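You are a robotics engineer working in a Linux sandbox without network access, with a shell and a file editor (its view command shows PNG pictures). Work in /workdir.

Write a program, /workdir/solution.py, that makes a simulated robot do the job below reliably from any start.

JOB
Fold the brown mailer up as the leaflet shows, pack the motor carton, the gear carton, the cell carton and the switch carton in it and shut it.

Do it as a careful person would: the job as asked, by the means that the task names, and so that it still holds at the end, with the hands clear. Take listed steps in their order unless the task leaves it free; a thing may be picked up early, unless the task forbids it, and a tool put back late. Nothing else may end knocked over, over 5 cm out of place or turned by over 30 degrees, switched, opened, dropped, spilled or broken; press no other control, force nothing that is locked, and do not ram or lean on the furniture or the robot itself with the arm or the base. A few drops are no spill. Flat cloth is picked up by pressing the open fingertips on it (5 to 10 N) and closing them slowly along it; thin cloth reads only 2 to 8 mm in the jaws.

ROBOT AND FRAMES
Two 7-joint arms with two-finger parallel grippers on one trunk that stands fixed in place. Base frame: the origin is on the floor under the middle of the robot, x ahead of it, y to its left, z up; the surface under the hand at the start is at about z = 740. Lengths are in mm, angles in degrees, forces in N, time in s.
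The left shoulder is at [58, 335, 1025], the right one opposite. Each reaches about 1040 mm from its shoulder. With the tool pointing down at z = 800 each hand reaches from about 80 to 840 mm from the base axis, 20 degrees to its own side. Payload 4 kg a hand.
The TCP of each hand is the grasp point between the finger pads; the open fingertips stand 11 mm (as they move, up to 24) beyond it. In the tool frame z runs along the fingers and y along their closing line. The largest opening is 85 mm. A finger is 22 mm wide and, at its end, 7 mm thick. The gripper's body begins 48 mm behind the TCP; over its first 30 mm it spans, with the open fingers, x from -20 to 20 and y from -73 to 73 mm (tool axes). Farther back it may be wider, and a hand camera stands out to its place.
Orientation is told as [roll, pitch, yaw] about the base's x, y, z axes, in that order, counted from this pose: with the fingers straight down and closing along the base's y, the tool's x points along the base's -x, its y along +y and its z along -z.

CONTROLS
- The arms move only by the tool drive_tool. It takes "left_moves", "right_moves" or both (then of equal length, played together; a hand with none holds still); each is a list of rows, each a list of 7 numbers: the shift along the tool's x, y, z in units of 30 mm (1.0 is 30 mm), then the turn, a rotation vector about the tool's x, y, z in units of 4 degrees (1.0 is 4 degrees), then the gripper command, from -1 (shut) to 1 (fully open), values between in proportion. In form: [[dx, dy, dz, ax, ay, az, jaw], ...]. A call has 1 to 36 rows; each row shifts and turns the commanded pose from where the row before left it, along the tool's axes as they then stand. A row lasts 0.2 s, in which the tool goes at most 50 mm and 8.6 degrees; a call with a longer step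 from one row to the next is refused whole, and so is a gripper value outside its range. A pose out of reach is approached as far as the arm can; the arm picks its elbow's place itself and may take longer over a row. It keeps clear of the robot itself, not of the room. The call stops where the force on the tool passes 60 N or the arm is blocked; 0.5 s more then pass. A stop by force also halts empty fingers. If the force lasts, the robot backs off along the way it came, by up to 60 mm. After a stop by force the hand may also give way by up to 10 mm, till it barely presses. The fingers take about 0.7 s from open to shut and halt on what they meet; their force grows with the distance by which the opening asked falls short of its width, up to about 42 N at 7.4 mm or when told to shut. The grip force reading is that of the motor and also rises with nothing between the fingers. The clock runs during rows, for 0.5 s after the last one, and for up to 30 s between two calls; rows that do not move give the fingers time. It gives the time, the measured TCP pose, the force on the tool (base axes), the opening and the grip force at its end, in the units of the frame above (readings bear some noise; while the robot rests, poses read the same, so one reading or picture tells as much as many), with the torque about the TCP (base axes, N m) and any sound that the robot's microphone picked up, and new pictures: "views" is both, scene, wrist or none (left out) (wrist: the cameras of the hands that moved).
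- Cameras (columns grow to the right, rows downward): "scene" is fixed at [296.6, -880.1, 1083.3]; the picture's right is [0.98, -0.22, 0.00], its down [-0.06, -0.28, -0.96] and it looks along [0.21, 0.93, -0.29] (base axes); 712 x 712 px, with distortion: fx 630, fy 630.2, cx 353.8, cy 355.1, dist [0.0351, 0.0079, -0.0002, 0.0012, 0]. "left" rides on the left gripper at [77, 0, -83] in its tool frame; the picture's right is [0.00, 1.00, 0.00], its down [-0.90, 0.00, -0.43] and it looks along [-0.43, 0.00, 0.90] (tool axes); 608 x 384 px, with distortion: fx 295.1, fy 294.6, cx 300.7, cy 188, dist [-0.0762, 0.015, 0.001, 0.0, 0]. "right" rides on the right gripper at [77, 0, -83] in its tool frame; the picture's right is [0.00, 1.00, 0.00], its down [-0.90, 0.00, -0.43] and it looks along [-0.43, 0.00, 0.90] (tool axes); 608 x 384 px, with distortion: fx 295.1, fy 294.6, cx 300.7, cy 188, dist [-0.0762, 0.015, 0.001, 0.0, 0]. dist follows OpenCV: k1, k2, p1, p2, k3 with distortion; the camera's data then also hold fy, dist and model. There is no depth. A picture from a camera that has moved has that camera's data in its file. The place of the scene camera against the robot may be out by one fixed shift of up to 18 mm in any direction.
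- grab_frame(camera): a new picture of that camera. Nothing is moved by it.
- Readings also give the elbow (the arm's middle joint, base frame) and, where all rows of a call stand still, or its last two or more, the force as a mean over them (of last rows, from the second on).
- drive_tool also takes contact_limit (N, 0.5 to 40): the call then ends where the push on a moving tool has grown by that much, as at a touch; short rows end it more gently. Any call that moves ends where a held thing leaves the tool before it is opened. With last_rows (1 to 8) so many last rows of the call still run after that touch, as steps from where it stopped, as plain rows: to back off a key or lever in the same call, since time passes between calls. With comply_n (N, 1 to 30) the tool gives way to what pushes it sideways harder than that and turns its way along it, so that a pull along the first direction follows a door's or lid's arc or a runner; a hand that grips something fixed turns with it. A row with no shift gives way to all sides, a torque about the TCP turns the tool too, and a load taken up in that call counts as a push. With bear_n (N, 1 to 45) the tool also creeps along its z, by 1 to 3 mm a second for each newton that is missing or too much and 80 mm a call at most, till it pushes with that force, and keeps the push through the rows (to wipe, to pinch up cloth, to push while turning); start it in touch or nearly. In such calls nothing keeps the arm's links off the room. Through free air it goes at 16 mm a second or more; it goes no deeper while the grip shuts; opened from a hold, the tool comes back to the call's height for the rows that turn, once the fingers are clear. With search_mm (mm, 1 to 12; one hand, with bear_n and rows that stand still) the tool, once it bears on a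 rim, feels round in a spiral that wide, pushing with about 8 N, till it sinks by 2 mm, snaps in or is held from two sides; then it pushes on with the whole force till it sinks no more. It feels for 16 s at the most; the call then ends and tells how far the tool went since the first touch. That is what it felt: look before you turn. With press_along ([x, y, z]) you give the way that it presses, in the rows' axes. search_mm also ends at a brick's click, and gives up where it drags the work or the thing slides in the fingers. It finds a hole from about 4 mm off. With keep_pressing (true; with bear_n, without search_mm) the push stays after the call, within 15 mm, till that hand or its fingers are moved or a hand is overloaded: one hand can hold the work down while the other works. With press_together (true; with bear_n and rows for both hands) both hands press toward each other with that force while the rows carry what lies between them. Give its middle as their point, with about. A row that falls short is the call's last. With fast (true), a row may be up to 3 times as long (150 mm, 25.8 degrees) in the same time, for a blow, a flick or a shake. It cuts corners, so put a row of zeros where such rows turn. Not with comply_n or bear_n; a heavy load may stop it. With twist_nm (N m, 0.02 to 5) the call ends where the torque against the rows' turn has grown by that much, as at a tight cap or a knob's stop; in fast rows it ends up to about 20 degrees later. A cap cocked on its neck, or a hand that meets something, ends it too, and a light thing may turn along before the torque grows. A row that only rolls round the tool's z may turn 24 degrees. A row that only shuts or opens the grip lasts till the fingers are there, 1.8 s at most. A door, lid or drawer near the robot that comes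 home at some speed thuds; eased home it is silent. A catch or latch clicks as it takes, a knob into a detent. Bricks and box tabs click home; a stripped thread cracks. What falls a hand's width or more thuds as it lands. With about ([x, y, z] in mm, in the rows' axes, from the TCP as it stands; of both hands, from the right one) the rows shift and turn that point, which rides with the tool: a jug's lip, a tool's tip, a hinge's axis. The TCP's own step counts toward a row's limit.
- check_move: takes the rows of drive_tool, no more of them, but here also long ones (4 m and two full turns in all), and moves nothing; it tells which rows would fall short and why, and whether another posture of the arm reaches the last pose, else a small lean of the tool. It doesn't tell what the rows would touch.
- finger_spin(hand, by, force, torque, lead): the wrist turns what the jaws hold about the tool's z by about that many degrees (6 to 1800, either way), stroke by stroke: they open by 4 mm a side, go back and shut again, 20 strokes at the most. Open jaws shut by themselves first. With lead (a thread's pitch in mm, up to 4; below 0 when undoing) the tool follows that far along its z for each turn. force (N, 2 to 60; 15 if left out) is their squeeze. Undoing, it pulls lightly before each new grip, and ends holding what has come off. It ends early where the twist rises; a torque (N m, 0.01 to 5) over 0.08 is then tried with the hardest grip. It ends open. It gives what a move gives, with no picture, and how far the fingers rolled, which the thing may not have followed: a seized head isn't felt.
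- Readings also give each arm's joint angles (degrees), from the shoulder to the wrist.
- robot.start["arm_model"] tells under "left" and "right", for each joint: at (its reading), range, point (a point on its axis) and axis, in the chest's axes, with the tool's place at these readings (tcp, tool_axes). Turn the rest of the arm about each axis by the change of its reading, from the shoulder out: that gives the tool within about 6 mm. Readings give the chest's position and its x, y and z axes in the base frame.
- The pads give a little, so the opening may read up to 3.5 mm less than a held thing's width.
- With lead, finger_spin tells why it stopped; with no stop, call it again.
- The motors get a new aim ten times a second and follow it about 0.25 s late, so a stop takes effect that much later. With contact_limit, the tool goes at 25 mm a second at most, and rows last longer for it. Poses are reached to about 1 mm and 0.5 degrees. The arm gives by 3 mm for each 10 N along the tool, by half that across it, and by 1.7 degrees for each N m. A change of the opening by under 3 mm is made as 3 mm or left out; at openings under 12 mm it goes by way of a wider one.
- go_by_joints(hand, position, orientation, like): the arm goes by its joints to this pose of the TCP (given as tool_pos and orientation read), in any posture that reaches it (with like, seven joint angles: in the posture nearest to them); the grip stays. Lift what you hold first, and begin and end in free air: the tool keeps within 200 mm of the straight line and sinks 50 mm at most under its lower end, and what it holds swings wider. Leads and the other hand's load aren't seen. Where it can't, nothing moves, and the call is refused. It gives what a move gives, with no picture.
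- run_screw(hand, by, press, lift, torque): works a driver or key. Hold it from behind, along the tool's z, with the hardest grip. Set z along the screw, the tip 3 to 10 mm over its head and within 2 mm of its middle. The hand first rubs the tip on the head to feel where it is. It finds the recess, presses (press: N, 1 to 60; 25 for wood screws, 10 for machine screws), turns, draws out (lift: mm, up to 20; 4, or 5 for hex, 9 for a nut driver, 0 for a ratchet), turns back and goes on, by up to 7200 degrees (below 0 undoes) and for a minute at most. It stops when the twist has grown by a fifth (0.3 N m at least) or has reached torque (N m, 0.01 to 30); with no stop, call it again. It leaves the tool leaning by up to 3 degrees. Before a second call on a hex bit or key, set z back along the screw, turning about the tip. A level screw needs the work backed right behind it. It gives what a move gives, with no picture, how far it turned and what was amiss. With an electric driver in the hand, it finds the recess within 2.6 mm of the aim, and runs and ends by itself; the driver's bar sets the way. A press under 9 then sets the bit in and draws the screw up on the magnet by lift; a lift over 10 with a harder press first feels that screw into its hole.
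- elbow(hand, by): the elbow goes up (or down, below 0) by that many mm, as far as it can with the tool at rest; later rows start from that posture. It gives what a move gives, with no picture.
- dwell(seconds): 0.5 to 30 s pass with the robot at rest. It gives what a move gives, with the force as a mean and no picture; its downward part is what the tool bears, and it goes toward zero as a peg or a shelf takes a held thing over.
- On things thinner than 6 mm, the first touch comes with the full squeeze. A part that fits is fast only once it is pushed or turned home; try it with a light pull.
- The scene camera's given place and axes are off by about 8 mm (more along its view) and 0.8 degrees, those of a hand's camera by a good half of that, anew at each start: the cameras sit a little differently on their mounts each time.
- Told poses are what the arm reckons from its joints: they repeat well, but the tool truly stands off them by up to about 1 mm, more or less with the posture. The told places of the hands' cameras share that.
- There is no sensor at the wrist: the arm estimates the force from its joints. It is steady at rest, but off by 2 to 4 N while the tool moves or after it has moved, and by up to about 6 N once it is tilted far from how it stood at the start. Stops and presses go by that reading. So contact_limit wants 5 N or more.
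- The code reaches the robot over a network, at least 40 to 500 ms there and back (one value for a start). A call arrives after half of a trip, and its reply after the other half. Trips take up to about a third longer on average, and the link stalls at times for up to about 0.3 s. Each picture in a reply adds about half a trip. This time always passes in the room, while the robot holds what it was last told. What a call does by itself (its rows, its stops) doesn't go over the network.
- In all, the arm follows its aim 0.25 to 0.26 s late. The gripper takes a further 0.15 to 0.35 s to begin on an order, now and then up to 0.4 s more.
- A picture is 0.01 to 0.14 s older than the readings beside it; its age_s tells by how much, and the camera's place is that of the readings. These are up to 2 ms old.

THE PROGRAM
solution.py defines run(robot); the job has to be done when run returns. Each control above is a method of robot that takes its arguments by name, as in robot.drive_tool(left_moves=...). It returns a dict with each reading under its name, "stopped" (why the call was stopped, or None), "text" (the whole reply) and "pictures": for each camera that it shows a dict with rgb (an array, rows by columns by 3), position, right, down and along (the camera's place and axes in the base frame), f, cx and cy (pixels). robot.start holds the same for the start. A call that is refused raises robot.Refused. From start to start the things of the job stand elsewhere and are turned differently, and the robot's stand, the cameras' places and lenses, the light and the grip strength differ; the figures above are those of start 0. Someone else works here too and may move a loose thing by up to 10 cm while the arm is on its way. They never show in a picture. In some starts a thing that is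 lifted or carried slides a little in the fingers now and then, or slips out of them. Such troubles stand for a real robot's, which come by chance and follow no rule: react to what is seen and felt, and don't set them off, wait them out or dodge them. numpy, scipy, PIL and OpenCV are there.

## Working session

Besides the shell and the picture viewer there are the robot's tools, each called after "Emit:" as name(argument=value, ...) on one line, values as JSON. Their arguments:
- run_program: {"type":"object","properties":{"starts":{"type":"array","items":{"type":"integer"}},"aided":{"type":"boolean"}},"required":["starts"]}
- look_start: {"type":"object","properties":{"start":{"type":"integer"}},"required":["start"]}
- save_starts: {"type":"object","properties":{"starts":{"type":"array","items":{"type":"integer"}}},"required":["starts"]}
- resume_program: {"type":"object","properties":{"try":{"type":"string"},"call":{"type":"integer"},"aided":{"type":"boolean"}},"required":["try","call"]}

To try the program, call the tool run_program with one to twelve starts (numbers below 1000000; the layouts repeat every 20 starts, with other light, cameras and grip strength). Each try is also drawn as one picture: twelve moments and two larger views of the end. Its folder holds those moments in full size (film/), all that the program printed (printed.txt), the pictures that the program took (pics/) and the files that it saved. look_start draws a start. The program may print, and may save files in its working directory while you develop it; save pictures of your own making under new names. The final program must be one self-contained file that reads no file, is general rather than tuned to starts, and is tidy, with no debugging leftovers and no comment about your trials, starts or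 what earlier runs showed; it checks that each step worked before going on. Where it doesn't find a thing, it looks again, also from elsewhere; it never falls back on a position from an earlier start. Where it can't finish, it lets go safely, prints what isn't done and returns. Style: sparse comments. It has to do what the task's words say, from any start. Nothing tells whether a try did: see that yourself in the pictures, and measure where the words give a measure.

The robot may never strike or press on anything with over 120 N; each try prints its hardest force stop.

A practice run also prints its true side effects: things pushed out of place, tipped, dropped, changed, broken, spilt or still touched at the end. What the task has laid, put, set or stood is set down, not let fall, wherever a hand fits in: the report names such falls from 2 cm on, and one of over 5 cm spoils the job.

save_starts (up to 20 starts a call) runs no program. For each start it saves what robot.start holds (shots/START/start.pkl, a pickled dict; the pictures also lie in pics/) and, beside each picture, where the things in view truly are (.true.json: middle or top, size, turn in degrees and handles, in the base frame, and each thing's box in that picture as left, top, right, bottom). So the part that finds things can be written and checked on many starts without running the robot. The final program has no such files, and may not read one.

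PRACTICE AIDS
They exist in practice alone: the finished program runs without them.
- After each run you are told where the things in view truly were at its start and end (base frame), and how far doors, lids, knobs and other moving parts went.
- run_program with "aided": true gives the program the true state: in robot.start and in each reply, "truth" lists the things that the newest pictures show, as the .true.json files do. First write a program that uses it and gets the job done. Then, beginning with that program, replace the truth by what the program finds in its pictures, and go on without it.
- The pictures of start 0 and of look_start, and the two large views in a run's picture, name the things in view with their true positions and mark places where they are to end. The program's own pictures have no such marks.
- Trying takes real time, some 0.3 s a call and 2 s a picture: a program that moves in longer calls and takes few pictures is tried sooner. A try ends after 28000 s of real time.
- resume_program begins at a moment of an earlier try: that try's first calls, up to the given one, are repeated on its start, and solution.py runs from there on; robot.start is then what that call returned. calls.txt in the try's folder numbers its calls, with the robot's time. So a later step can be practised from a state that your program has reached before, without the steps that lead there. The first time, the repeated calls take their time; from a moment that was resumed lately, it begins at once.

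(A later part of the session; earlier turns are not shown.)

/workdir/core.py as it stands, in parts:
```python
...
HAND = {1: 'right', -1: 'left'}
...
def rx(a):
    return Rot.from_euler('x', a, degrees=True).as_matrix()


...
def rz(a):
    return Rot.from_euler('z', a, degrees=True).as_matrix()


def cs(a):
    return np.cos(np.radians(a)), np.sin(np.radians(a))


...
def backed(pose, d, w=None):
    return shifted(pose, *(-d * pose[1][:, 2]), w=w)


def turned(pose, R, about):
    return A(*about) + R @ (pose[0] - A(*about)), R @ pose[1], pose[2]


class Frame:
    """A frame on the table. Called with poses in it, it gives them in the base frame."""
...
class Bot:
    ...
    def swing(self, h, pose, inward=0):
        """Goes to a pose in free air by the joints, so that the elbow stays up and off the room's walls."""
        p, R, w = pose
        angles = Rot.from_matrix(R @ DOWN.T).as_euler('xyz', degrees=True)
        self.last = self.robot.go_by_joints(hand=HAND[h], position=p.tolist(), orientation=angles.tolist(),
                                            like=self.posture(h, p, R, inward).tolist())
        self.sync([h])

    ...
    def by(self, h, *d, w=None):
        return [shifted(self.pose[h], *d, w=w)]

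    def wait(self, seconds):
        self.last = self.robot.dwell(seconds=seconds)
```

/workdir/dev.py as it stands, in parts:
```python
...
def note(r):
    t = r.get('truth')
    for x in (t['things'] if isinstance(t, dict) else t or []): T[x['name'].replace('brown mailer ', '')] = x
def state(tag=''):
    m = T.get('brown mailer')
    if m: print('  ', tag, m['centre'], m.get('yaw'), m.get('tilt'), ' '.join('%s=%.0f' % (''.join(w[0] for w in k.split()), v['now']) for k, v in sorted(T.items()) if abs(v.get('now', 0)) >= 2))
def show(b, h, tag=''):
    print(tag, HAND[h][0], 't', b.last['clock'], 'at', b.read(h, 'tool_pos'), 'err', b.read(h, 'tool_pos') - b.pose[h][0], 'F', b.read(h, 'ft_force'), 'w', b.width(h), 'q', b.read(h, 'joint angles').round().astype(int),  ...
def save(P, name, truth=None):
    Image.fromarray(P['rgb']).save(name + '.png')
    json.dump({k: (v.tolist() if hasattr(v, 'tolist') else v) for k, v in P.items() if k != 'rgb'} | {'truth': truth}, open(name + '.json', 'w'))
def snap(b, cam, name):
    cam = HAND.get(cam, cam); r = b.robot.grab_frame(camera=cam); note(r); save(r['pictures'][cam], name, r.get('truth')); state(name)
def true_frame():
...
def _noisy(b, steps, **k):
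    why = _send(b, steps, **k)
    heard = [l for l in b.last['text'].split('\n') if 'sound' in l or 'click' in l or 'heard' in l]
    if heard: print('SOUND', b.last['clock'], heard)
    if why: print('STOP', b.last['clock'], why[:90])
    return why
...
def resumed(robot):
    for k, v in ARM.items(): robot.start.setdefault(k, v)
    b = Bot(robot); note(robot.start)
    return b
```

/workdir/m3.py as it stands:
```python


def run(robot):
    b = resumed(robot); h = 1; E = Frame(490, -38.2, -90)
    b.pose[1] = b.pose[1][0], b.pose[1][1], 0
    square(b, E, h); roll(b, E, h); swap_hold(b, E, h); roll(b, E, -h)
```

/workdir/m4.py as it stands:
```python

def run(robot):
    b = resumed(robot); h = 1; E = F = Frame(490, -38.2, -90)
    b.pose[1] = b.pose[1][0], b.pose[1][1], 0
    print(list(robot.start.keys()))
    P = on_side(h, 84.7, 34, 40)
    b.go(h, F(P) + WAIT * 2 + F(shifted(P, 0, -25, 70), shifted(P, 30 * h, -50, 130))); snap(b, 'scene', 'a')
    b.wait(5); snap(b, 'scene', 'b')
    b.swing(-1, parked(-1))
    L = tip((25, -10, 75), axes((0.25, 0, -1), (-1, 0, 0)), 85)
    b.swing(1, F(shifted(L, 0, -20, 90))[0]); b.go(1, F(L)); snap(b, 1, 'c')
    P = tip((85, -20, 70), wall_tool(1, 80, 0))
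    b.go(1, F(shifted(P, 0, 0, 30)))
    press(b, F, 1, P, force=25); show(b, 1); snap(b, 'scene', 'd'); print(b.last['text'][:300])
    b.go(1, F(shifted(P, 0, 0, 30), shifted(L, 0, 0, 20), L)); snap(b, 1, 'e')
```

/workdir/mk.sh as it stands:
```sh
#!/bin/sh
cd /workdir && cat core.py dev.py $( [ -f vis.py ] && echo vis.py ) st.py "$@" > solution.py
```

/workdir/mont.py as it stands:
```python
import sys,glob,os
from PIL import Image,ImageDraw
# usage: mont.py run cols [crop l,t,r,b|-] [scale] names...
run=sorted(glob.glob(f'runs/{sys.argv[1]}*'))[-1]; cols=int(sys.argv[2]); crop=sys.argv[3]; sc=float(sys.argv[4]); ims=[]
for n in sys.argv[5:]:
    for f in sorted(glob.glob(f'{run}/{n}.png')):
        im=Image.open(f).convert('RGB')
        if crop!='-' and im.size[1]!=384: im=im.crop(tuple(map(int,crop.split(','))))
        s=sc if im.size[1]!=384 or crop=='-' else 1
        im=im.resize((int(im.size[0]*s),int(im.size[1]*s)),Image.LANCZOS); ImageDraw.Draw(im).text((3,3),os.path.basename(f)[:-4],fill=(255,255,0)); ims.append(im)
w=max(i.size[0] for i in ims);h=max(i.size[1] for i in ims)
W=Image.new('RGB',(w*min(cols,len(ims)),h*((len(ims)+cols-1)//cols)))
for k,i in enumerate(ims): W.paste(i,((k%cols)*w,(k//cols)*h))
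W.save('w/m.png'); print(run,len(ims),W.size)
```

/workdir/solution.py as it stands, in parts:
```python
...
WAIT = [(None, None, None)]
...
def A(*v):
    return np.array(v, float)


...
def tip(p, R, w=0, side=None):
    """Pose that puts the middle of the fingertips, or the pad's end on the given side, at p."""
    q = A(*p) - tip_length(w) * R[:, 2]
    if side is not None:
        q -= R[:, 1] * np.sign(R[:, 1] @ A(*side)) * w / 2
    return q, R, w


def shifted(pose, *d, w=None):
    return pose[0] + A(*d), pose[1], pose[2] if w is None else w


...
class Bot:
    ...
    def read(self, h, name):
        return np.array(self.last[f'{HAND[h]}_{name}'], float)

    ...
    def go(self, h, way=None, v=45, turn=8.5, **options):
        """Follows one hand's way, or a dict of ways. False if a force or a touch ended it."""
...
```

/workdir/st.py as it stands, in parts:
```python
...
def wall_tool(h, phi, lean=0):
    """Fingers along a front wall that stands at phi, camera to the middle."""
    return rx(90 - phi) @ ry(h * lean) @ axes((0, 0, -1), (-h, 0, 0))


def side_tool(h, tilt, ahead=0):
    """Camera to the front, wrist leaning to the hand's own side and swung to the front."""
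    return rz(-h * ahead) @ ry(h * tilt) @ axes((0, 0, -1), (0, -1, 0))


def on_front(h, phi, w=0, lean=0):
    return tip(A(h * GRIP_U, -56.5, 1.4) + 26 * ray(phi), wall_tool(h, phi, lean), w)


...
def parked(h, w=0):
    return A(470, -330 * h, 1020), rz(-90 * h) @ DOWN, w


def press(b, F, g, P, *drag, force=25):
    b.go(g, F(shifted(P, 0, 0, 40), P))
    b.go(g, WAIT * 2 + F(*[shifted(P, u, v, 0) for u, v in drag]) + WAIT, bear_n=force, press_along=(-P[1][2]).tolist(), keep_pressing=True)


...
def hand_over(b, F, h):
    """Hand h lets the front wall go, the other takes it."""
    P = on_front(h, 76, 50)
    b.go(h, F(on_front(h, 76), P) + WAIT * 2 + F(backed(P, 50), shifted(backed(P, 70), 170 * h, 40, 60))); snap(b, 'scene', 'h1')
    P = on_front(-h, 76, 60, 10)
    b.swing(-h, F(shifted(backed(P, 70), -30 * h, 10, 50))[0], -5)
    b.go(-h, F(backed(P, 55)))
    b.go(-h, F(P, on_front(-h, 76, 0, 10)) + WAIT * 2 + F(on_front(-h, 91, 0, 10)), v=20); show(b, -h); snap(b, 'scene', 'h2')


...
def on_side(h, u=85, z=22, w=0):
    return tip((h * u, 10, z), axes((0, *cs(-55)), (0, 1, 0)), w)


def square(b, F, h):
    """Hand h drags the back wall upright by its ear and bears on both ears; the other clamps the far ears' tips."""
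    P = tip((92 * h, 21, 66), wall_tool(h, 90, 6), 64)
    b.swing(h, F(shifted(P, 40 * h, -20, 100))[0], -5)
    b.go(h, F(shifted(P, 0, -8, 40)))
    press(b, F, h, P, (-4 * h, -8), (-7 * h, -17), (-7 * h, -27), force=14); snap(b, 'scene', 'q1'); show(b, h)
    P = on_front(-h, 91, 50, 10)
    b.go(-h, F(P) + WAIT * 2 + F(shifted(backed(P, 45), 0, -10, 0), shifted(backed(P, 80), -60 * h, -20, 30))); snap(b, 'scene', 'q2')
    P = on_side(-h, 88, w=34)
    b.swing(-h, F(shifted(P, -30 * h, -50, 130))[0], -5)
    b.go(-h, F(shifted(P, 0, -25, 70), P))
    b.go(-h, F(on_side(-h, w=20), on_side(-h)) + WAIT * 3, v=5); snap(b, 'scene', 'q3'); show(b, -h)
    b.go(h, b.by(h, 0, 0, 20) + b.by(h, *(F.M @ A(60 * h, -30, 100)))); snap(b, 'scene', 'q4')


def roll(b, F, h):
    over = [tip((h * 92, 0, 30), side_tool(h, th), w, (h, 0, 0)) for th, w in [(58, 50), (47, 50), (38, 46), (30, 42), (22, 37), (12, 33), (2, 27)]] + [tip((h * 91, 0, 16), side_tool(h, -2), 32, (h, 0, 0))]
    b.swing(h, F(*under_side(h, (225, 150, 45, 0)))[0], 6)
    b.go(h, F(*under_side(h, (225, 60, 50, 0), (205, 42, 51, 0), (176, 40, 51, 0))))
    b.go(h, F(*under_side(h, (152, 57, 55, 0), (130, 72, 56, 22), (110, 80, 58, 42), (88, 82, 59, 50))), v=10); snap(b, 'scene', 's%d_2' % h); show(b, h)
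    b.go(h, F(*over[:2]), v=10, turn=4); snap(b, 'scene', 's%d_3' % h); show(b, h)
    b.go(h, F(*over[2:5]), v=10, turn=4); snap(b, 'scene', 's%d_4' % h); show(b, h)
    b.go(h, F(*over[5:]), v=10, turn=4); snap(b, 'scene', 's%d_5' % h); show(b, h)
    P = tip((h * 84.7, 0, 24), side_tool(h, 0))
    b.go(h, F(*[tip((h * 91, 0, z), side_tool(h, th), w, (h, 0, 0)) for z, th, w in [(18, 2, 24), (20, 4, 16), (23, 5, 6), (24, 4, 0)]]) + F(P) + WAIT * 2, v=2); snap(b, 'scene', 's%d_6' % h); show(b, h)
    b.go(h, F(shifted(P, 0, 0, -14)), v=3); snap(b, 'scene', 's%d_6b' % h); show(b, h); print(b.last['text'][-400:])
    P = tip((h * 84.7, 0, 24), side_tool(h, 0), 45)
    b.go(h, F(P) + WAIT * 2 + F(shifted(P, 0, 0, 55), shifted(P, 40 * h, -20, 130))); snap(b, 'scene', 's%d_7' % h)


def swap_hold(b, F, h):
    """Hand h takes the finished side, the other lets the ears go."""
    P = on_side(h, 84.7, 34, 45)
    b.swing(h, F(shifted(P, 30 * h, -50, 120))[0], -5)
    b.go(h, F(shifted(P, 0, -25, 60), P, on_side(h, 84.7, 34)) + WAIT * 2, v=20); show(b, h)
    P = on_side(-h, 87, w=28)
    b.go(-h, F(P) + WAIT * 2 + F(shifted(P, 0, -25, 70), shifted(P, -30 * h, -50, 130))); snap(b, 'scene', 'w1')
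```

Emit:
resume_program(try="025_start14", call=114, aided=true)

```text
start 14: the program ran to its end; ended at 318 s after 14 calls; force stops 0; side effects: kit mailer lid is still touched; picture: runs/026_start14/film.png
truly, at the start (base frame, mm): brown mailer middle [558.0, -33.0, 741.0], turned -95.0 degrees; motor carton middle [634.0, 253.0, 755.0], turned -105.0 degrees; brown mailer inside top [562.0, -33.0, 743.0], turned -95.0 degrees; gear carton middle [632.0, -413.0, 754.0], turned -84.0 degrees; cell carton middle [544.0, -423.0, 753.0], turned -88.0 degrees; switch carton middle [720.0, 237.0, 753.0], turned -101.0 degrees; brown mailer left inner wall middle [573.0, 148.0, 741.0], turned to 0.0 degrees (shut 90.0, open 0.0); brown mailer left wall top middle [571.0, 116.0, 741.0], turned to 0.0 degrees (shut 90.0, open 0.0); brown mailer left front ear middle [483.0, 84.0, 741.0], turned to -0.0 degrees (shut 90.0, open 0.0); brown mailer left outer wall middle [568.0, 84.0, 741.0], turned to -0.0 degrees (shut 90.0, open 0.0); brown mailer right inner wall middle [543.0, -214.0, 741.0], turned to 0.0 degrees (shut 90.0, open 0.0); brown mailer right wall top middle [545.0, -182.0, 741.0], turned to 0.0 degrees (shut 90.0, open 0.0); brown mailer left back ear middle [651.0, 70.0, 741.0], turned to 0.0 degrees (shut 90.0, open 0.0); brown mailer right front ear middle [465.0, -135.0, 741.0], turned to -0.0 degrees (shut 90.0, open 0.0); brown mailer right outer wall middle [548.0, -150.0, 741.0], turned to -0.0 degrees (shut 90.0, open 0.0); white kit tray middle [677.0, 245.0, 745.0], turned -101.0 degrees
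truly, at the end (base frame, mm): brown mailer middle [473.0, -50.0, 751.0], turned -92.0 degrees; motor carton middle [634.0, 253.0, 755.0], turned -105.0 degrees; brown mailer inside top [477.0, -50.0, 751.0], turned -92.0 degrees; gear carton middle [632.0, -413.0, 754.0], turned -84.0 degrees; cell carton middle [544.0, -423.0, 753.0], turned -88.0 degrees; switch carton middle [720.0, 237.0, 753.0], turned -101.0 degrees; brown mailer front wall middle [418.0, -48.0, 788.0], turned to 82.6 degrees (shut 90.0, open 0.0); brown mailer back wall middle [536.0, -51.0, 770.0], turned to 85.2 degrees (shut 90.0, open 0.0); brown mailer lid middle [557.0, -52.0, 851.0], turned to -1.4 degrees (shut 90.0, open 0.0); brown mailer right inner wall middle [480.0, -151.0, 813.0], turned to 67.6 degrees (shut 90.0, open 0.0); brown mailer right front ear middle [440.0, -138.0, 787.0], turned to 80.2 degrees (shut 90.0, open 0.0); brown mailer right back ear middle [509.0, -139.0, 774.0], turned to 82.4 degrees (shut 90.0, open 0.0); brown mailer left wall top middle [484.0, 35.0, 809.0], turned to 72.5 degrees (shut 90.0, open 0.0); brown mailer left inner wall middle [480.0, 32.0, 782.0], turned to 106.4 degrees (shut 90.0, open 0.0); brown mailer right outer wall middle [473.0, -157.0, 772.0], turned to 49.2 degrees (shut 90.0, open 0.0); brown mailer left outer wall middle [480.0, 39.0, 779.0], turned to 89.7 degrees (shut 90.0, open 0.0)
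truly, parts that move: brown mailer left inner wall turns from 90 (shut) to 0 (open) degrees: 0 at the start, 0 to 109.5 on the way, 106.4 at the end; brown mailer left wall top turns from 90 (shut) to 0 (open) degrees: 0 at the start, 0 to 90 on the way, 72.5 at the end; brown mailer left front ear turns from 90 (shut) to 0 (open) degrees: -0 at the start, -0 to 91 on the way, 89.6 at the end; brown mailer left outer wall turns from 90 (shut) to 0 (open) degrees: -0 at the start, -0 to 90.4 on the way, 89.7 at the end; brown mailer right inner wall turns from 90 (shut) to 0 (open) degrees: 0 at the start, 0 to 113.5 on the way, 67.6 at the end; brown mailer right wall top turns from 90 (shut) to 0 (open) degrees: 0 at the start, 0 to 76 on the way, 37 at the end; brown mailer left back ear turns from 90 (shut) to 0 (open) degrees: 0 at the start, 0 to 91 on the way, 89.6 at the end; brown mailer right front ear turns from 90 (shut) to 0 (open) degrees: -0 at the start, -0 to 90 on the way, 80.2 at the end
['stopped', 'text', 'clock', 'left_tool_pos', 'left_orientation', 'left_ft_force', 'left_torque', 'left_grip_width', 'left_finger_force', 'left_joint angles', 'left_elbow', 'right_tool_pos', 'right_orientation', 'right_ft_force', 'right_torque', 'right_grip_width', 'right_finger_force', 'right_joint angles', 'right_elbow', 'chest position', 'chest axes', 'taken', 'truth', 'pictures', 'arm_model']
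   a [469.0, -49.0, 741.0] -91.0 0 bw=91 fw=83 liw=107 low=90 lwt=72 rbe=90 rfe=80 riw=68 row=90 rwt=41
   b [469.0, -49.0, 741.0] -91.0 0 bw=91 fw=83 liw=107 low=90 lwt=72 rbe=90 rfe=80 riw=68 row=90 rwt=41
   c [471.0, -49.0, 753.0] -91.0 12 bw=88 fw=82 liw=107 low=90 lwt=72 rbe=85 rfe=80 riw=68 row=50 rwt=41
 r t 315.1 at [ 466.1 -119.7  827.8] err [0. 0. 0.] F [-2.   3.1 18.5] w 0.0 q [-13  63 -80 110  78  72  -5] el -421.0
   d [471.0, -50.0, 741.0] -91.0 0 bw=86 fw=82 liw=107 low=90 lwt=72 rbe=83 rfe=87 riw=82 row=51 rwt=37
clock: 315.1
left_tool_pos: [470.0, 330.2, 1020.1]
left_orientation: [0.0, 0.0, 90.0]
left_ft_force: [0.5, 2.0, 0.2]
left_mean force: [0.49, 2.05, 0.15]
left_torque: [-0.24, 0.0, -0.09]
left_grip_width: 45.1
left_finger_force: 0.0
left_joint angles: [1.8, 15.5, 2.6, 93.3, -0.7, 71.3, 90.9]
left_elbo
   e [473.0, -50.0, 751.0] -91.0 9 bw=85 fw=83 liw=106 low=90 lwt=72 rbe=82 rfe=80 riw=68 row=49 rwt=37
```

```bash
cd /workdir; python mont.py 026 2 - 1.2 c e; cat w/rect.py | head -40; ls w | head -60
```

```text
runs/026_start14 2 (1458, 460)
import json,numpy as np,cv2
from PIL import Image
def proj(P,X):
    d=X-np.array(P['position']); x=d@np.array(P['right']); y=d@np.array(P['down']); z=d@np.array(P['along'])
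    x=x/z;y=y/z;k1,k2,p1,p2,k3=P['dist'];r=x*x+y*y;s=1+k1*r+k2*r*r+k3*r**3
    return np.stack([P['f']*(x*s+2*p1*x*y+p2*(r+2*x*x))+P['cx'],P['fy']*(y*s+p1*(r+2*y*y)+2*p2*x*y)+P['cy']],-1)
if __name__=='__main__':
  outs=[]
  for n in ['a2','a0']:
    P=json.load(open(f'runs/002_start0/{n}.json')); im=np.array(Image.open(f'runs/002_start0/{n}.png'))
    a=np.radians(-125.7);s=3.0
    u,v=np.meshgrid(np.arange(-220,220,1/s),np.arange(300,-130,-1/s))
    X=np.stack([524+u*np.cos(a)-v*np.sin(a),-4+u*np.sin(a)+v*np.cos(a),743+0*u],-1)
    q=proj(P,X).astype(np.float32)
    o=cv2.remap(im,q[...,0],q[...,1],cv2.INTER_CUBIC)
    for x in range(-200,201,20):
        for y in range(-120,300,20):
            cv2.circle(o,(int((x+220)*s),int((300-y)*s)),2 if x%100 or y%100 else 4,(0,0,255),-1)
    Image.fromarray(o).save(f'w/rect_{n}.png')
geo.py
lay.pkl
lay.py
leaf.png
m.png
rect.py
rect_a0.png
rect_a2.png
scenes.png
t1.py
t2.py
t3.py
top.py
wall.py
```

View /workdir/w/m.png

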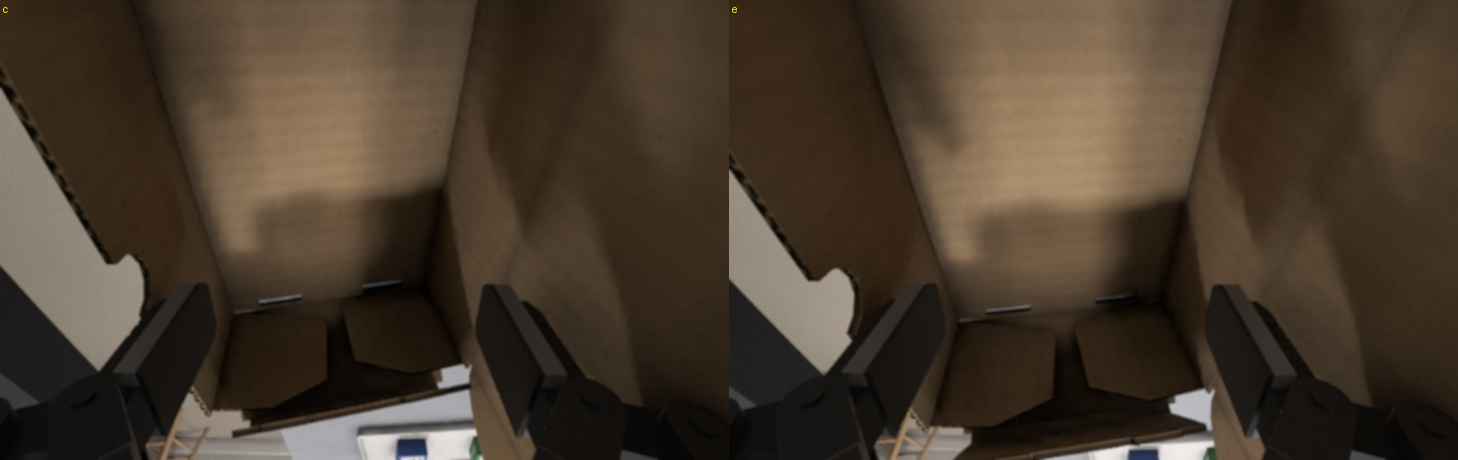

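```bash
cd /workdir; python - <<'E'
from PIL import Image
a=Image.open('w/rect_a2.png'); b=Image.open('w/rect_a0.png'); s=3
def cr(im,u0,u1,v0,v1): return im.crop(((u0+220)*s,(300-v1)*s,(u1+220)*s,(300-v0)*s)).resize(((u1-u0)*5,(v1-v0)*5),Image.BICUBIC)
o=Image.new('RGB',(1520,720)); o.paste(cr(a,-220,-70,-70,70),(0,0)); o.paste(cr(a,70,220,-70,70),(760,0)); o.save('w/m.png')
E
```

```text
(no output)
```

View /workdir/w/m.png

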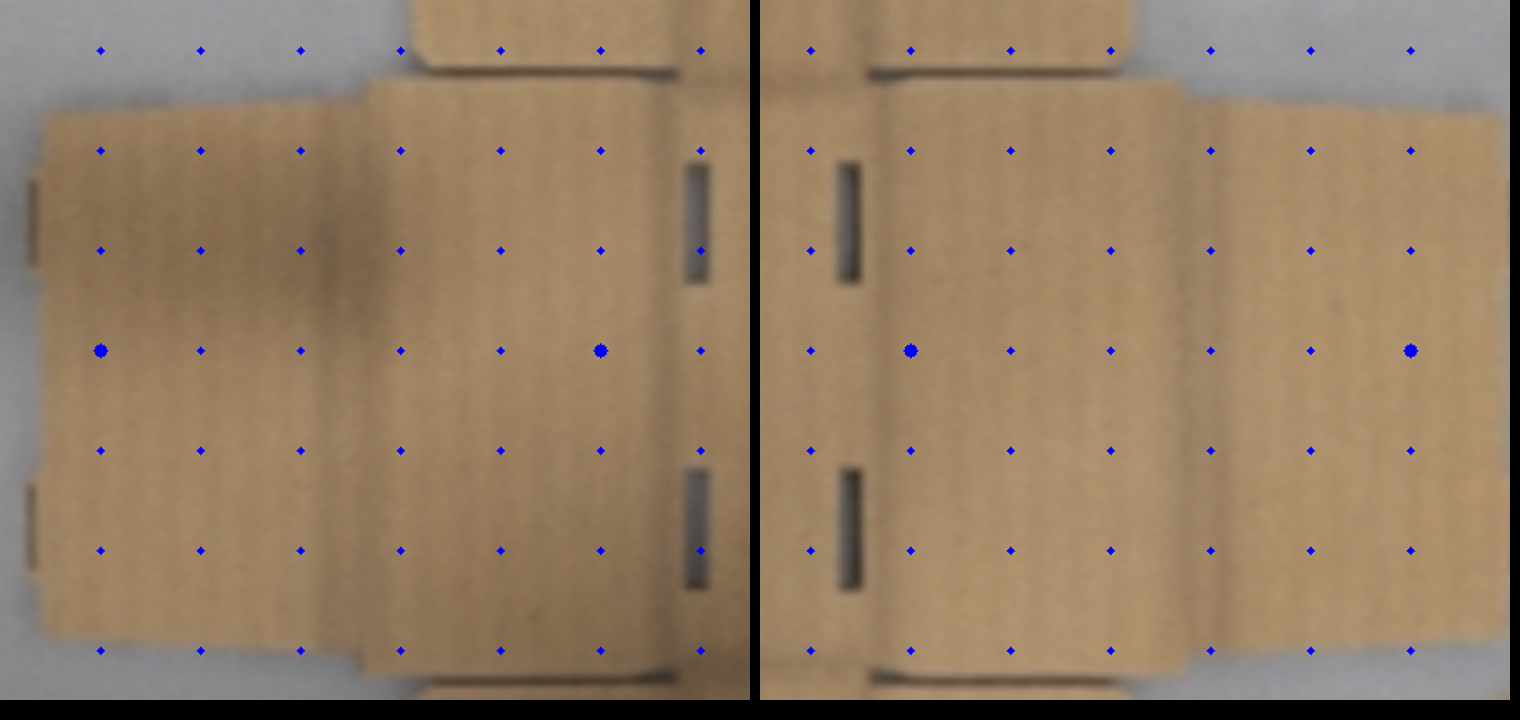

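```bash
cd /workdir
python - <<'E'
s=open('st.py').read()
s=s.replace("(-7 * h, -27), force=14)","(-7 * h, -27), (-7 * h, -23), force=14)").replace("on_front(-h, 91,","on_front(-h, 93,")
a=s.index("    P = tip((h * 84.7, 0, 24), side_tool(h, 0))"); e=s.index("def swap_hold")
s=s[:a]+'''    jaws = lambda z, th, w: tip(A(h * 90, 0, z + 36) + 36 * side_tool(h, th)[:, 2], side_tool(h, th), w, (h, 0, 0))
    b.go(h, F(jaws(15, 1, 23), jaws(17, 2, 15)) + WAIT * 2, v=2); snap(b, 'scene', 's%d_6' % h); show(b, h)
    for z, th in ((15, -5), (13, -8), (12, -11), (11, -14)):
        b.go(h, F(jaws(z, th, 15)), turn=0.8); snap(b, 'scene', 's%d_6_%d' % (h, z)); show(b, h)
    P = tip((h * 84.7, 0, 16), side_tool(h, 0), 40)
    b.go(h, F(jaws(12, -10, 30), P) + F(shifted(P, 0, 0, 65))); snap(b, 'scene', 's%d_7' % h)
    P = tip((h * 84.7, 0, 67), side_tool(h, 0))
    b.go(h, F(shifted(P, 0, 0, 15)) + WAIT * 2)
    press(b, F, h, P, force=20); snap(b, 'scene', 's%d_8' % h); show(b, h)
    b.go(h, F(shifted(P, 0, 0, 20), shifted(P, 40 * h, -20, 90))); snap(b, 'scene', 's%d_9' % h)


'''+s[e:]
s=s.replace("[tip((h * 91, 0, 16), side_tool(h, -2), 32, (h, 0, 0))]","[tip((h * 91, 0, 14), side_tool(h, -2), 31, (h, 0, 0))]")
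s=s.replace("on_side(h, 84.7, 34, 45)","on_side(h, 84.7, 17, 45)").replace("on_side(h, 84.7, 34)","on_side(h, 84.7, 17)")
open('st.py','w').write(s)
d=open('dev.py').read()
d=d.replace("heard = [l for l in b.last['text'].split('\\n') if 'sound' in l or 'click' in l or 'heard' in l]","heard = [l for l in b.last['text'].split('\\n') if re.search('sound|click|heard|thud|snap', l)] + [(k, v) for k, v in b.last.items() if 'sound' in k]")
open('dev.py','w').write(d)
E
./mk.sh m3.py; grep -c "thud" solution.py
```

```text
1
```

Emit:
resume_program(try="023_start14", call=64, aided=true)

```text
start 14: the program ran to its end; ended at 303 s after 74 calls; force stops 0; side effects: kit mailer right side is still touched; kit mailer right inner is still touched; picture: runs/027_start14/film.png
truly, at the start (base frame, mm): brown mailer middle [558.0, -33.0, 741.0], turned -95.0 degrees; motor carton middle [634.0, 253.0, 755.0], turned -105.0 degrees; brown mailer inside top [562.0, -33.0, 743.0], turned -95.0 degrees; gear carton middle [632.0, -413.0, 754.0], turned -84.0 degrees; cell carton middle [544.0, -423.0, 753.0], turned -88.0 degrees; switch carton middle [720.0, 237.0, 753.0], turned -101.0 degrees; brown mailer left inner wall middle [573.0, 148.0, 741.0], turned to 0.0 degrees (shut 90.0, open 0.0); brown mailer left wall top middle [571.0, 116.0, 741.0], turned to 0.0 degrees (shut 90.0, open 0.0); brown mailer left front ear middle [483.0, 84.0, 741.0], turned to -0.0 degrees (shut 90.0, open 0.0); brown mailer left outer wall middle [568.0, 84.0, 741.0], turned to -0.0 degrees (shut 90.0, open 0.0); brown mailer right inner wall middle [543.0, -214.0, 741.0], turned to 0.0 degrees (shut 90.0, open 0.0); brown mailer right wall top middle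 [545.0, -182.0, 741.0], turned to 0.0 degrees (shut 90.0, open 0.0); brown mailer left back ear middle [651.0, 70.0, 741.0], turned to 0.0 degrees (shut 90.0, open 0.0); brown mailer right front ear middle [465.0, -135.0, 741.0], turned to -0.0 degrees (shut 90.0, open 0.0); brown mailer right outer wall middle [548.0, -150.0, 741.0], turned to -0.0 degrees (shut 90.0, open 0.0); white kit tray middle [677.0, 245.0, 745.0], turned -101.0 degrees
truly, at the end (base frame, mm): brown mailer middle [491.0, -37.0, 741.0], turned -90.0 degrees; motor carton middle [634.0, 253.0, 755.0], turned -105.0 degrees; brown mailer inside top [495.0, -37.0, 743.0], turned -90.0 degrees; gear carton middle [632.0, -413.0, 754.0], turned -84.0 degrees; cell carton middle [544.0, -423.0, 753.0], turned -88.0 degrees; switch carton middle [720.0, 237.0, 753.0], turned -101.0 degrees; brown mailer right inner wall middle [491.0, -119.0, 771.0], turned to 93.8 degrees (shut 90.0, open 0.0); brown mailer right outer wall middle [491.0, -126.0, 771.0], turned to 89.9 degrees (shut 90.0, open 0.0); brown mailer right wall top middle [491.0, -122.0, 800.0], turned to 86.7 degrees (shut 90.0, open 0.0); brown mailer front wall middle [434.0, -37.0, 770.0], turned to 88.9 degrees (shut 90.0, open 0.0); brown mailer left lid wing middle [549.0, 61.0, 855.0], turned to 0.8 degrees (shut 90.0, open 0.0); brown mailer right lid wing middle [550.0, -135.0, 855.0], turned to -1.3 degrees (shut 90.0, open 0.0); brown mailer back wall middle [547.0, -37.0, 771.0], turned to 89.2 degrees (shut 90.0, open 0.0); brown mailer left wall top middle [490.0, 48.0, 800.0], turned to 85.6 degrees (shut 90.0, open 0.0); brown mailer lid middle [550.0, -37.0, 854.0], turned to -1.1 degrees (shut 90.0, open 0.0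); brown mailer left outer wall middle [490.0, 51.0, 771.0], turned to 89.5 degrees (shut 90.0, open 0.0)
truly, parts that move: brown mailer left inner wall turns from 90 (shut) to 0 (open) degrees: 0 at the start, 0 to 109.6 on the way, 95.6 at the end; brown mailer left wall top turns from 90 (shut) to 0 (open) degrees: 0 at the start, 0 to 99.6 on the way, 85.6 at the end; brown mailer left front ear turns from 90 (shut) to 0 (open) degrees: -0 at the start, -0 to 90.8 on the way, 90 at the end; brown mailer left outer wall turns from 90 (shut) to 0 (open) degrees: -0 at the start, -0 to 90.4 on the way, 89.5 at the end; brown mailer right inner wall turns from 90 (shut) to 0 (open) degrees: 0 at the start, 0 to 109.4 on the way, 93.8 at the end; brown mailer right wall top turns from 90 (shut) to 0 (open) degrees: 0 at the start, 0 to 99.6 on the way, 86.7 at the end; brown mailer left back ear turns from 90 (shut) to 0 (open) degrees: 0 at the start, 0 to 90.7 on the way, 90 at the end; brown mailer right front ear turns from 90 (shut) to 0 (open) degrees: -0 at the start, -0 to 90 on the way, 89.5 at the end
8.0, 742.0] -90.0 0 bw=89 fw=88 lbe=90 lfe=90 liw=8 low=90 lwt=67 rbe=90 rfe=90 riw=94 row=90 rwt=87
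 l t 275.0 at [490.2  52.7 803.5] err [0.2 0.5 0.8] F [1.3 2.7 1.3] w 50.8 q [  16   49   15  110  -82   58 -118] el 246.0
   s-1_4 [491.0, -37.0, 742.0] -90.0 0 bw=89 fw=88 lbe=90 lfe=90 liw=15 low=90 lwt=100 rbe=90 rfe=90 riw=94 row=90 rwt=87
 l t 277.9 at [490.7  44.8 800.8] err [ 0.7 -0.5  2.5] F [0.1 0.8 3.9] w 37.4 q [  39   43   27  104  -60   46 -153] el 152.0
   s-1_5 [491.0, -37.0, 742.0] -90.0 0 bw=89 fw=88 lbe=90 lfe=90 liw=54 low=90 lwt=99 rbe=90 rfe=90 riw=94 row=90 rwt=87
 l t 280.9 at [491.1  36.5 778.8] err [1.1 0.  1.7] F [-0.2  0.6  3.2] w 31.1 q [  66   59   57   90  -52   62 -175] el 3.0
   s-1_6 [490.0, -37.0, 742.0] -90.0 1 bw=89 fw=88 lbe=89 lfe=89 liw=90 low=89 lwt=79 rbe=90 rfe=90 riw=94 row=90 rwt=87
 l t 283.8 at [490.3  44.2 781.9] err [0.3 0.3 0.2] F [-0.2  0.6 -1.1] w 17.8 q [  64   56   56   94  -55   60 -170] el 18.0
   s-1_6_15 [491.0, -36.0, 742.0] -90.0 0 bw=89 fw=88 lbe=90 lfe=90 liw=100 low=90 lwt=72 rbe=90 rfe=90 riw=94 row=90 rwt=87
 l t 287.0 at [490.5  44.3 781.6] err [ 0.5 -1.   2.7] F [-0.9 -1.8  3.7] w 18.5 q [  68   61   62   90  -54   65 -174] el -10.0
   s-1_6_13 [491.0, -37.0, 741.0] -90.0 0 bw=89 fw=88 lbe=90 lfe=90 liw=106 low=90 lwt=69 rbe=90 rfe=90 riw=94 row=90 rwt=87
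 l t 289.1 at [491.   45.  780.9] err [ 1.  -1.   4.4] F [ 0.6 -0.5  6.4] w 17.1 q [  71   66   68   88  -56   70 -174] el -30.0
   s-1_6_12 [491.0, -37.0, 742.0] -90.0 0 bw=89 fw=88 lbe=90 lfe=90 liw=110 low=90 lwt=69 rbe=90 rfe=90 riw=94 row=90 rwt=87
 l t 291.3 at [490.9  46.  780. ] err [ 0.9 -0.6  4.7] F [ 0.1 -0.5 10. ] w 16.8 q [  73   70   74   86  -58   76 -175] el -47.0
   s-1_6_11 [491.0, -37.0, 741.0] -90.0 0 bw=89 fw=88 lbe=90 lfe=90 liw=103 low=90 lwt=78 rbe=90 rfe=90 riw=94 row=90 rwt=87
 l t 293.5 at [490.7  46.5 778.6] err [ 0.7 -0.8  4.6] F [ 0.  -0.9  6.6] w 16.8 q [  74   72   77   85  -59   78 -175] el -54.0
SOUND 295.9 ['heard: click, click']
   s-1_7 [491.0, -37.0, 741.0] -90.0 0 bw=89 fw=88 lbe=90 lfe=90 liw=99 low=90 lwt=80 rbe=90 rfe=90 riw=94 row=90 rwt=87
   s-1_8 [491.0, -37.0, 742.0] -90.0 0 bw=89 fw=88 lbe=90 lfe=90 liw=96 low=90 lwt=84 rbe=90 rfe=90 riw=94 row=90 rwt=87
 l t 300.3 at [490.2  46.7 825.1] err [0. 0. 0.] F [-3.3  1.4 16.9] w 0.0 q [  70   62   75   93  -64   76 -164] el -19.0
   s-1_9 [491.0, -37.0, 742.0] -90.0 0 bw=89 fw=89 lbe=90 lfe=90 liw=96 low=90 lwt=86 rbe=90 rfe=90 riw=94 row=90 rwt=87
```

```bash
cd /workdir; cat > pr.sh <<'E'
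#!/bin/bash
# pr.sh RUN : compact print of a run's log
cat runs/$1_*/printed.txt | sed -e 's/ q \[.*\] el/ el/' -e 's/\.0\b//g' -e 's/  */ /g' | cut -c1-${2:-150}
E
chmod +x pr.sh; ./pr.sh 027 | head -26
```

```text
 q1 [491, -42, 741] -90 0 bw=71 fw=88 lbe=67 lfe=83 low=39 rbe=90 rfe=85 row=46
 r t 178.6 at [ 490.7 -125.5 813.1] err [0. 0. 0.] F [ 1.1 -3.4 12.3] w 65.5 el -309
 q2 [491, -42, 741] -90 0 bw=90 fw=89 lbe=67 lfe=83 low=39 l=-9 rbe=91 rfe=86 row=46
 q3 [491, -41, 741] -90 0 bw=90 fw=89 lbe=89 lfe=89 low=36 l=-9 rbe=91 rfe=87 row=46
 l t 194.4 at [485.6 44.5 782.4] err [-0.5 -2.3 0.6] F [ 0.7 -1.5 0.7] w 3.1 el 286
STOP 196.1 stopped in row 3 (right hand): the held thing left the tool; the commanded pose is now the
 q4 [491, -38, 742] -90 0 bw=89 fw=88 lbe=90 lfe=90 low=36 l=-9 rbe=91 rfe=87 row=46
 s1_2 [491, -38, 742] -90 0 bw=89 fw=88 lbe=90 lfe=90 low=36 l=-9 rbe=90 rfe=90 riw=2 row=90 rwt=4
 r t 212.8 at [ 490.6 -157.8 811.5] err [ 0.6 -0.6 0. ] F [ 0. -2. -0.4] w 50.8 el -296
 s1_3 [491, -37, 741] -90 0 bw=89 fw=88 lbe=91 lfe=91 low=37 l=-9 rbe=90 rfe=90 riw=9 row=90 rwt=67
 r t 215.3 at [ 489.9 -128.8 803.2] err [-0.1 -0.2 0.5] F [-0.4 -0.8 1.2] w 51.1 el -234
 s1_4 [491, -38, 742] -90 0 bw=89 fw=88 lbe=90 lfe=90 low=37 l=-9 rbe=90 rfe=90 riw=17 row=90 rwt=100
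 r t 218.8 at [ 490.2 -121.2 800.2] err [0.2 0.5 1.9] F [ 0.2 -1.3 4.6] w 38.1 el -143
 s1_5 [491, -39, 742] -90 0 bw=89 fw=88 lbe=90 lfe=90 low=37 l=-9 rbe=90 rfe=90 riw=55 row=90 rwt=99
 r t 222.4 at [ 490.2 -112.8 777.5] err [0.2 0.1 0.4] F [0.5 0.5 2.3] w 30.8 el -39
 s1_6 [491, -38, 742] -90 1 bw=89 fw=88 lbe=90 lfe=90 low=37 l=-9 rbe=89 rfe=89 riw=93 row=89 rwt=77
 r t 225.9 at [ 490.4 -120.5 781.6] err [ 0.4 -0.2 -0.1] F [ 0.2 0.3 -2. ] w 17.1 el -60
 s1_6_15 [491, -40, 742] -90 0 bw=89 fw=88 lbe=89 lfe=89 low=37 l=-9 rbe=90 rfe=90 riw=97 row=90 rwt=73
 r t 229.1 at [ 490.6 -120.3 780.9] err [0.6 1.4 2. ] F [-1.4 2.5 2.7] w 18.5 el -36
 s1_6_13 [492, -40, 741] -90 0 bw=89 fw=88 lbe=89 lfe=89 low=37 l=-9 rbe=90 rfe=90 riw=104 row=90 rwt=70
 r t 231.2 at [ 491.1 -121.7 780.6] err [1.1 0.7 4.1] F [-0.8 2.2 6.9] w 17.8 el -17
 s1_6_12 [492, -39, 741] -90 0 bw=89 fw=88 lbe=89 lfe=89 low=37 l=-9 rbe=90 rfe=90 riw=109 row=90 rwt=69
 r t 233.4 at [ 491.3 -122.4 779.8] err [1.3 0.6 4.5] F [-2. -0.2 8.9] w 17.1 el 2
 s1_6_11 [492, -39, 741] -90 0 bw=89 fw=88 lbe=89 lfe=89 low=37 l=-9 rbe=90 rfe=90 riw=101 row=90 rwt=80
 r t 235.6 at [ 491.3 -122.6 778.2] err [1.3 1.1 4.2] F [-0.3 2.6 8.2] w 17.8 el 21
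 s1_7 [491, -38, 742] -90 0 bw=89 fw=88 lbe=90 lfe=90 low=37 l=-9 rbe=90 rfe=90 riw=100 row=90 rwt=80
```

```bash
cd /workdir; ./pr.sh 027 | sed -n 27,36p
tail -2 runs/027_start14/calls.txt; sed -n 60,100p chk.py
```

```text
 s1_8 [491, -38, 741] -90 0 bw=89 fw=88 lbe=90 lfe=90 low=37 l=-9 rbe=90 rfe=90 riw=96 row=90 rwt=85
 r t 242.6 at [ 490.4 -122.1 824.6] err [0. 0. 0.] F [-3.4 -0.9 17. ] w 0 el -31
 s1_9 [491, -38, 742] -90 0 bw=89 fw=88 lbe=90 lfe=90 low=37 l=-9 rbe=90 rfe=90 riw=96 row=90 rwt=86
 r t 255.9 at [ 486.7 -122.8 777.1] err [0.6 0.1 0.3] F [2.2 0. 1.6] w 9.4 el -281
 w1 [491, -37, 742] -90 0 bw=89 fw=88 lbe=90 lfe=90 low=37 rbe=90 rfe=90 riw=94 row=90 rwt=87
 s-1_2 [491, -37, 742] -90 1 bw=89 fw=88 lbe=90 lfe=90 liw=3 low=90 lwt=5 rbe=90 rfe=90 riw=94 row=90 rwt=87
 l t 272.5 at [490.4 81.2 811.7] err [0.4 0.4 0.2] F [ 1. 1.4 -1. ] w 50.8 el 299
 s-1_3 [491, -38, 742] -90 0 bw=89 fw=88 lbe=90 lfe=90 liw=8 low=90 lwt=67 rbe=90 rfe=90 riw=94 row=90 rwt=87
 l t 275 at [490.2 52.7 803.5] err [0.2 0.5 0.8] F [1.3 2.7 1.3] w 50.8 el 246
 s-1_4 [491, -37, 742] -90 0 bw=89 fw=88 lbe=90 lfe=90 liw=15 low=90 lwt=100 rbe=90 rfe=90 riw=94 row=90 rwt=87
137 302.4 s drive_tool
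138 302.7 s grab_frame
        P['w'+n]=(l@hinge((77.2*s,0,0),(0,-s,0),g('w'+n)),m([(77.2,117),(100,130),(115,147),(127,168),(127,203),(77.2,220)]))
        o=F@hinge((88.2*s,0,0),(0,-s,0),g('o'+n)); t=o@hinge((146.2*s,0,0),(0,-s,0),g('p'+n)); i=t@hinge((153.1*s,0,0),(0,-s,0),g('i'+n))
        P['o'+n]=(o,m(rect(88.2,146.2,-58,58))); P['p'+n]=(t,m(rect(146.2,153.1,-55.5,55.5))); P['i'+n]=(i,m([(153.1,-55.5),(210,-52),(210,52),(153.1,55.5)]))
    return P
def pdist(X,M,poly):
    Y=(X-M[:3,3])@M[:3,:3]; poly=np.array(poly,float); c=poly.mean(0); d=np.full(len(Y),-1e9)
    for a,b in zip(poly,np.roll(poly,-1,0)):
        n=A(b[1]-a[1],a[0]-b[0]); n/=np.linalg.norm(n); n*=np.sign(n@(a-c)); d=np.maximum(d,(Y[:,:2]-a)@n)
    e=np.abs(Y[:,2])-1.4
    return np.where((d<0)&(e<0),np.maximum(d,e),np.hypot(np.maximum(d,0),np.maximum(e,0))).min()
def clear(p,R,w,P,lim=10,skip=(),other=None,table=True):
    out=[]
    for k,X in grip(w).items():
        X=X@R.T+p
        if table and X[:,2].min()<lim: out.append(f'{k}-table {X[:,2].min():.0f}')
        for n,(M,poly) in P.items():
            if (k,n) in skip: continue
            d=pdist(X,M,poly)
            if d<lim: out.append(f'{k}-{n} {d:.0f}')
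    if other is not None:
        X=np.vstack(list(grip(w).values()))[::3]@R.T+p; Y=np.vstack(list(grip(other[2]).values()))[::3]@other[1].T+other[0]
        out.append(f'hands {cKDTree(X).query(Y)[0].min():.0f}')
    return ', '.join(out)
def frame(z,x):
    z=np.array(z,float); z/=np.linalg.norm(z); x=np.array(x,float); x-=z*(x@z); x/=np.linalg.norm(x); return np.c_[x,np.cross(z,x),z]
def world(p,R,C=(480,0),yaw=-90): return A(C[0],C[1],740)+rz(yaw)@p, rz(yaw)@R
cs=lambda a:(np.cos(np.radians(a)),np.sin(np.radians(a)))
def jac(h,q):
    m=AM[h]; R=np.eye(3); t=np.zeros(3); ax=[]; pt=[]
    for i in range(7):
        p=np.array(m['point'][i]); a=np.array(m['axis'][i]); ax.append(R@a); pt.append(R@p+t+CH)
        K=np.array([[0,-a[2],a[1]],[a[2],0,-a[0]],[-a[1],a[0],0]]); th=np.radians(q[i]-m['at'][i]); Q=np.eye(3)+np.sin(th)*K+(1-np.cos(th))*K@K
        t=t+R@(p-Q@p); R=R@Q
    P=R@np.array(m['tcp'])+t+CH; ax=np.array(ax)
    return P,R@np.array(m['tool_axes']).T,np.r_[np.cross(ax,P-np.array(pt)).T,ax.T*200]*np.pi/180
def track(h,p,R,q=None):
    m=AM[h]; q=np.array(m['at'] if q is None else q,float); rg=np.array(m['range']); mid=rg.mean(1); half=(rg[:,1]-rg[:,0])/2
    for it in range(150):
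        P,B,J=jac(h,q); e=np.r_[p-P,Rot.from_matrix(R@B.T).as_rotvec()*200]; n=np.linalg.norm(e)
        if n<0.3 and it>8: break
        x=(q-mid)/half; Wt=np.diag(np.maximum(1-x**8,0.002)); Ji=Wt@J.T@np.linalg.inv(J@Wt@J.T+0.05*np.eye(6))
```

```bash
cd /workdir
cat >> st.py <<'E'


LID, TUCK = A(0, 56.5, 59.6), A(0, 56.5, 169.3)


def crease_tuck(b, F, h):
    P = tip((20 * h, 56.5, 192), wall_tool(h, 90, 15))
    bent = lambda a, w=0: turned(turned(shifted(P, 0, 0, 0, w=w), rx(a), TUCK), rx(-a / 4), LID)
    b.swing(h, F(shifted(backed(P, 90), -10 * h, -10, 0))[0], -5)
    b.go(h, F(backed(P, 60, 60), backed(P, -6, 60)))
    b.go(h, F(P) + WAIT * 2); show(b, h)
    b.go(h, F(*[bent(a) for a in range(13, 79, 13)]) + WAIT * 5, turn=6); snap(b, 'scene', 't1'); show(b, h)
    b.go(h, F(bent(55), bent(36), bent(34, 50)) + WAIT * 2 + F(backed(bent(34, 50), 60)), turn=6); snap(b, 'scene', 't2')


def on_wing(h, a, lid=0, w=0):
    P = tip((108 * h, 56.5, 133), wall_tool(h, 90, 10), w)
    return turned(turned(P, rz(-h * a), (77.2 * h, 56.5, 0)), rx(lid), LID)


def wings(b, F):
    both = lambda *rows: {h: F(*[backed(on_wing(h, a, lid, w), d) for a, lid, w, d in rows]) for h in HAND}
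    for h in HAND:
        b.swing(h, F(shifted(backed(on_wing(h, 0), 90), 30 * h, 0, 0))[0], -5)
    b.go(both((0, 0, 50, 55), (0, 0, 50, 0)))
    b.go(both((0, 0, 0, 0), *[(0, 0, 0, 0)] * 3)); snap(b, 'scene', 'g1'); show(b, 1); show(b, -1)
    b.go(both(*[(a, 0, 0, 0) for a in range(12, 97, 12)]), turn=6); snap(b, 'scene', 'g2'); show(b, 1); show(b, -1)
    b.go(both(*[(96, lid, 0, 0) for lid in range(8, 49, 8)], (92, 56, 0, 0)), turn=4); snap(b, 'scene', 'g3'); show(b, 1); show(b, -1)
    b.wait(3)
    b.go(both((90, 55, 22, 0), *[(90, 55, 22, 0)] * 3, (90, 55, 22, 20), (90, 55, 22, 95)), v=20); snap(b, 'scene', 'g4')
    b.go({h: b.by(h, *(F.M @ A(90 * h, 10, 90))) for h in HAND}); snap(b, 'scene', 'g5')


def slope(a):
    return A(0, -cs(a)[1], cs(a)[0])


def fork(h, lid, tuck, r, tilt, w):
    """The front fingertip on the tuck flap, r from its crease."""
    return tip(LID + 109.7 * slope(lid) + r * slope(lid + tuck) + 1.4 * slope(lid + tuck - 90), wall_tool(h, 90 - tilt), w, (0, -1, 0))


def tuck_in(b, F, h):
    b.swing(-h, parked(-h))
    P = fork(h, 50, 25, 34, 5, 45)
    b.swing(h, F(shifted(P, 0, 0, 80))[0], -5); snap(b, 'scene', 'k0')
    b.go(h, F(shifted(P, 0, 0, 30)))
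    for k, rows in enumerate([[(52, 30, 34, 5, 45), (54, 45, 33, 5, 45), (54, 60, 33, 6, 45)], [(54, 80, 32, 8, 45), (54, 100, 31, 10, 45), (54, 116, 30, 12, 45)],
                 [(59, 116, 28, 12, 45), (64, 116, 26, 12, 45)], [(68, 112, 23, 12, 45), (73, 105, 19, 12, 45)]]):
        b.go(h, F(*[fork(h, *row) for row in rows]), v=6); snap(b, 'scene', 'k%d' % (k + 1)); show(b, h)
    b.go(h, b.by(h, *(F.M @ A(0, -10, 10))) + b.by(h, 0, 0, 60)); snap(b, 'scene', 'k5')
    P = tip((0, -35, 92), wall_tool(h, 90))
    b.go(h, F(shifted(P, 0, 0, 40), P) + WAIT * 2)
    press(b, F, h, P, force=15); b.wait(5); snap(b, 'scene', 'k6'); show(b, h)
    b.go(h, b.by(h, 0, 0, 60)); snap(b, 'scene', 'k7'); b.wait(10); snap(b, 'scene', 'k8')
E
python - <<'E'
s=open('/workdir/core.py').read()
print('heard' in s)
d=open('/workdir/dev.py').read()
d=d.replace("note(r); save(r['pictures'][cam], name, r.get('truth')); state(name)","note(r); save(r['pictures'][cam], name, r.get('truth')); state(name); 'heard' in r['text'] and print('SOUND', re.findall('heard.*', r['text']))")
open('/workdir/dev.py','w').write(d)
open('/workdir/m4.py','w').write('''

def run(robot):
    b = resumed(robot); h = 1; E = F = Frame(490, -38.2, -90)
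    b.pose[1] = b.pose[1][0], b.pose[1][1], 0
    crease_tuck(b, E, -h); b.swing(-h, parked(-h))
    P = on_side(h, 84.7, 17, 40)
    b.go(h, F(P) + WAIT * 2 + F(shifted(P, 0, -25, 75), shifted(P, 30 * h, -50, 130)))
    wings(b, E); tuck_in(b, E, h)
''')
E
./mk.sh m4.py; python mock.py 14
```

```text
False
start 14 [run:467 r j6=-26 jump32 el473] [wings:431 hands 20 row20 Llink Rlink] [wings:432 l j6=-16] [wings:432 r j6=-37] [wings:432 hands 20 row13 Llink Rlink] [wings:434 l j6=-17] [wings:434 r ik11 j6=-113 jump33] [wings:435 l ik30 j6=-8] [wings:435 r ik54 j6=-113] time 85
```

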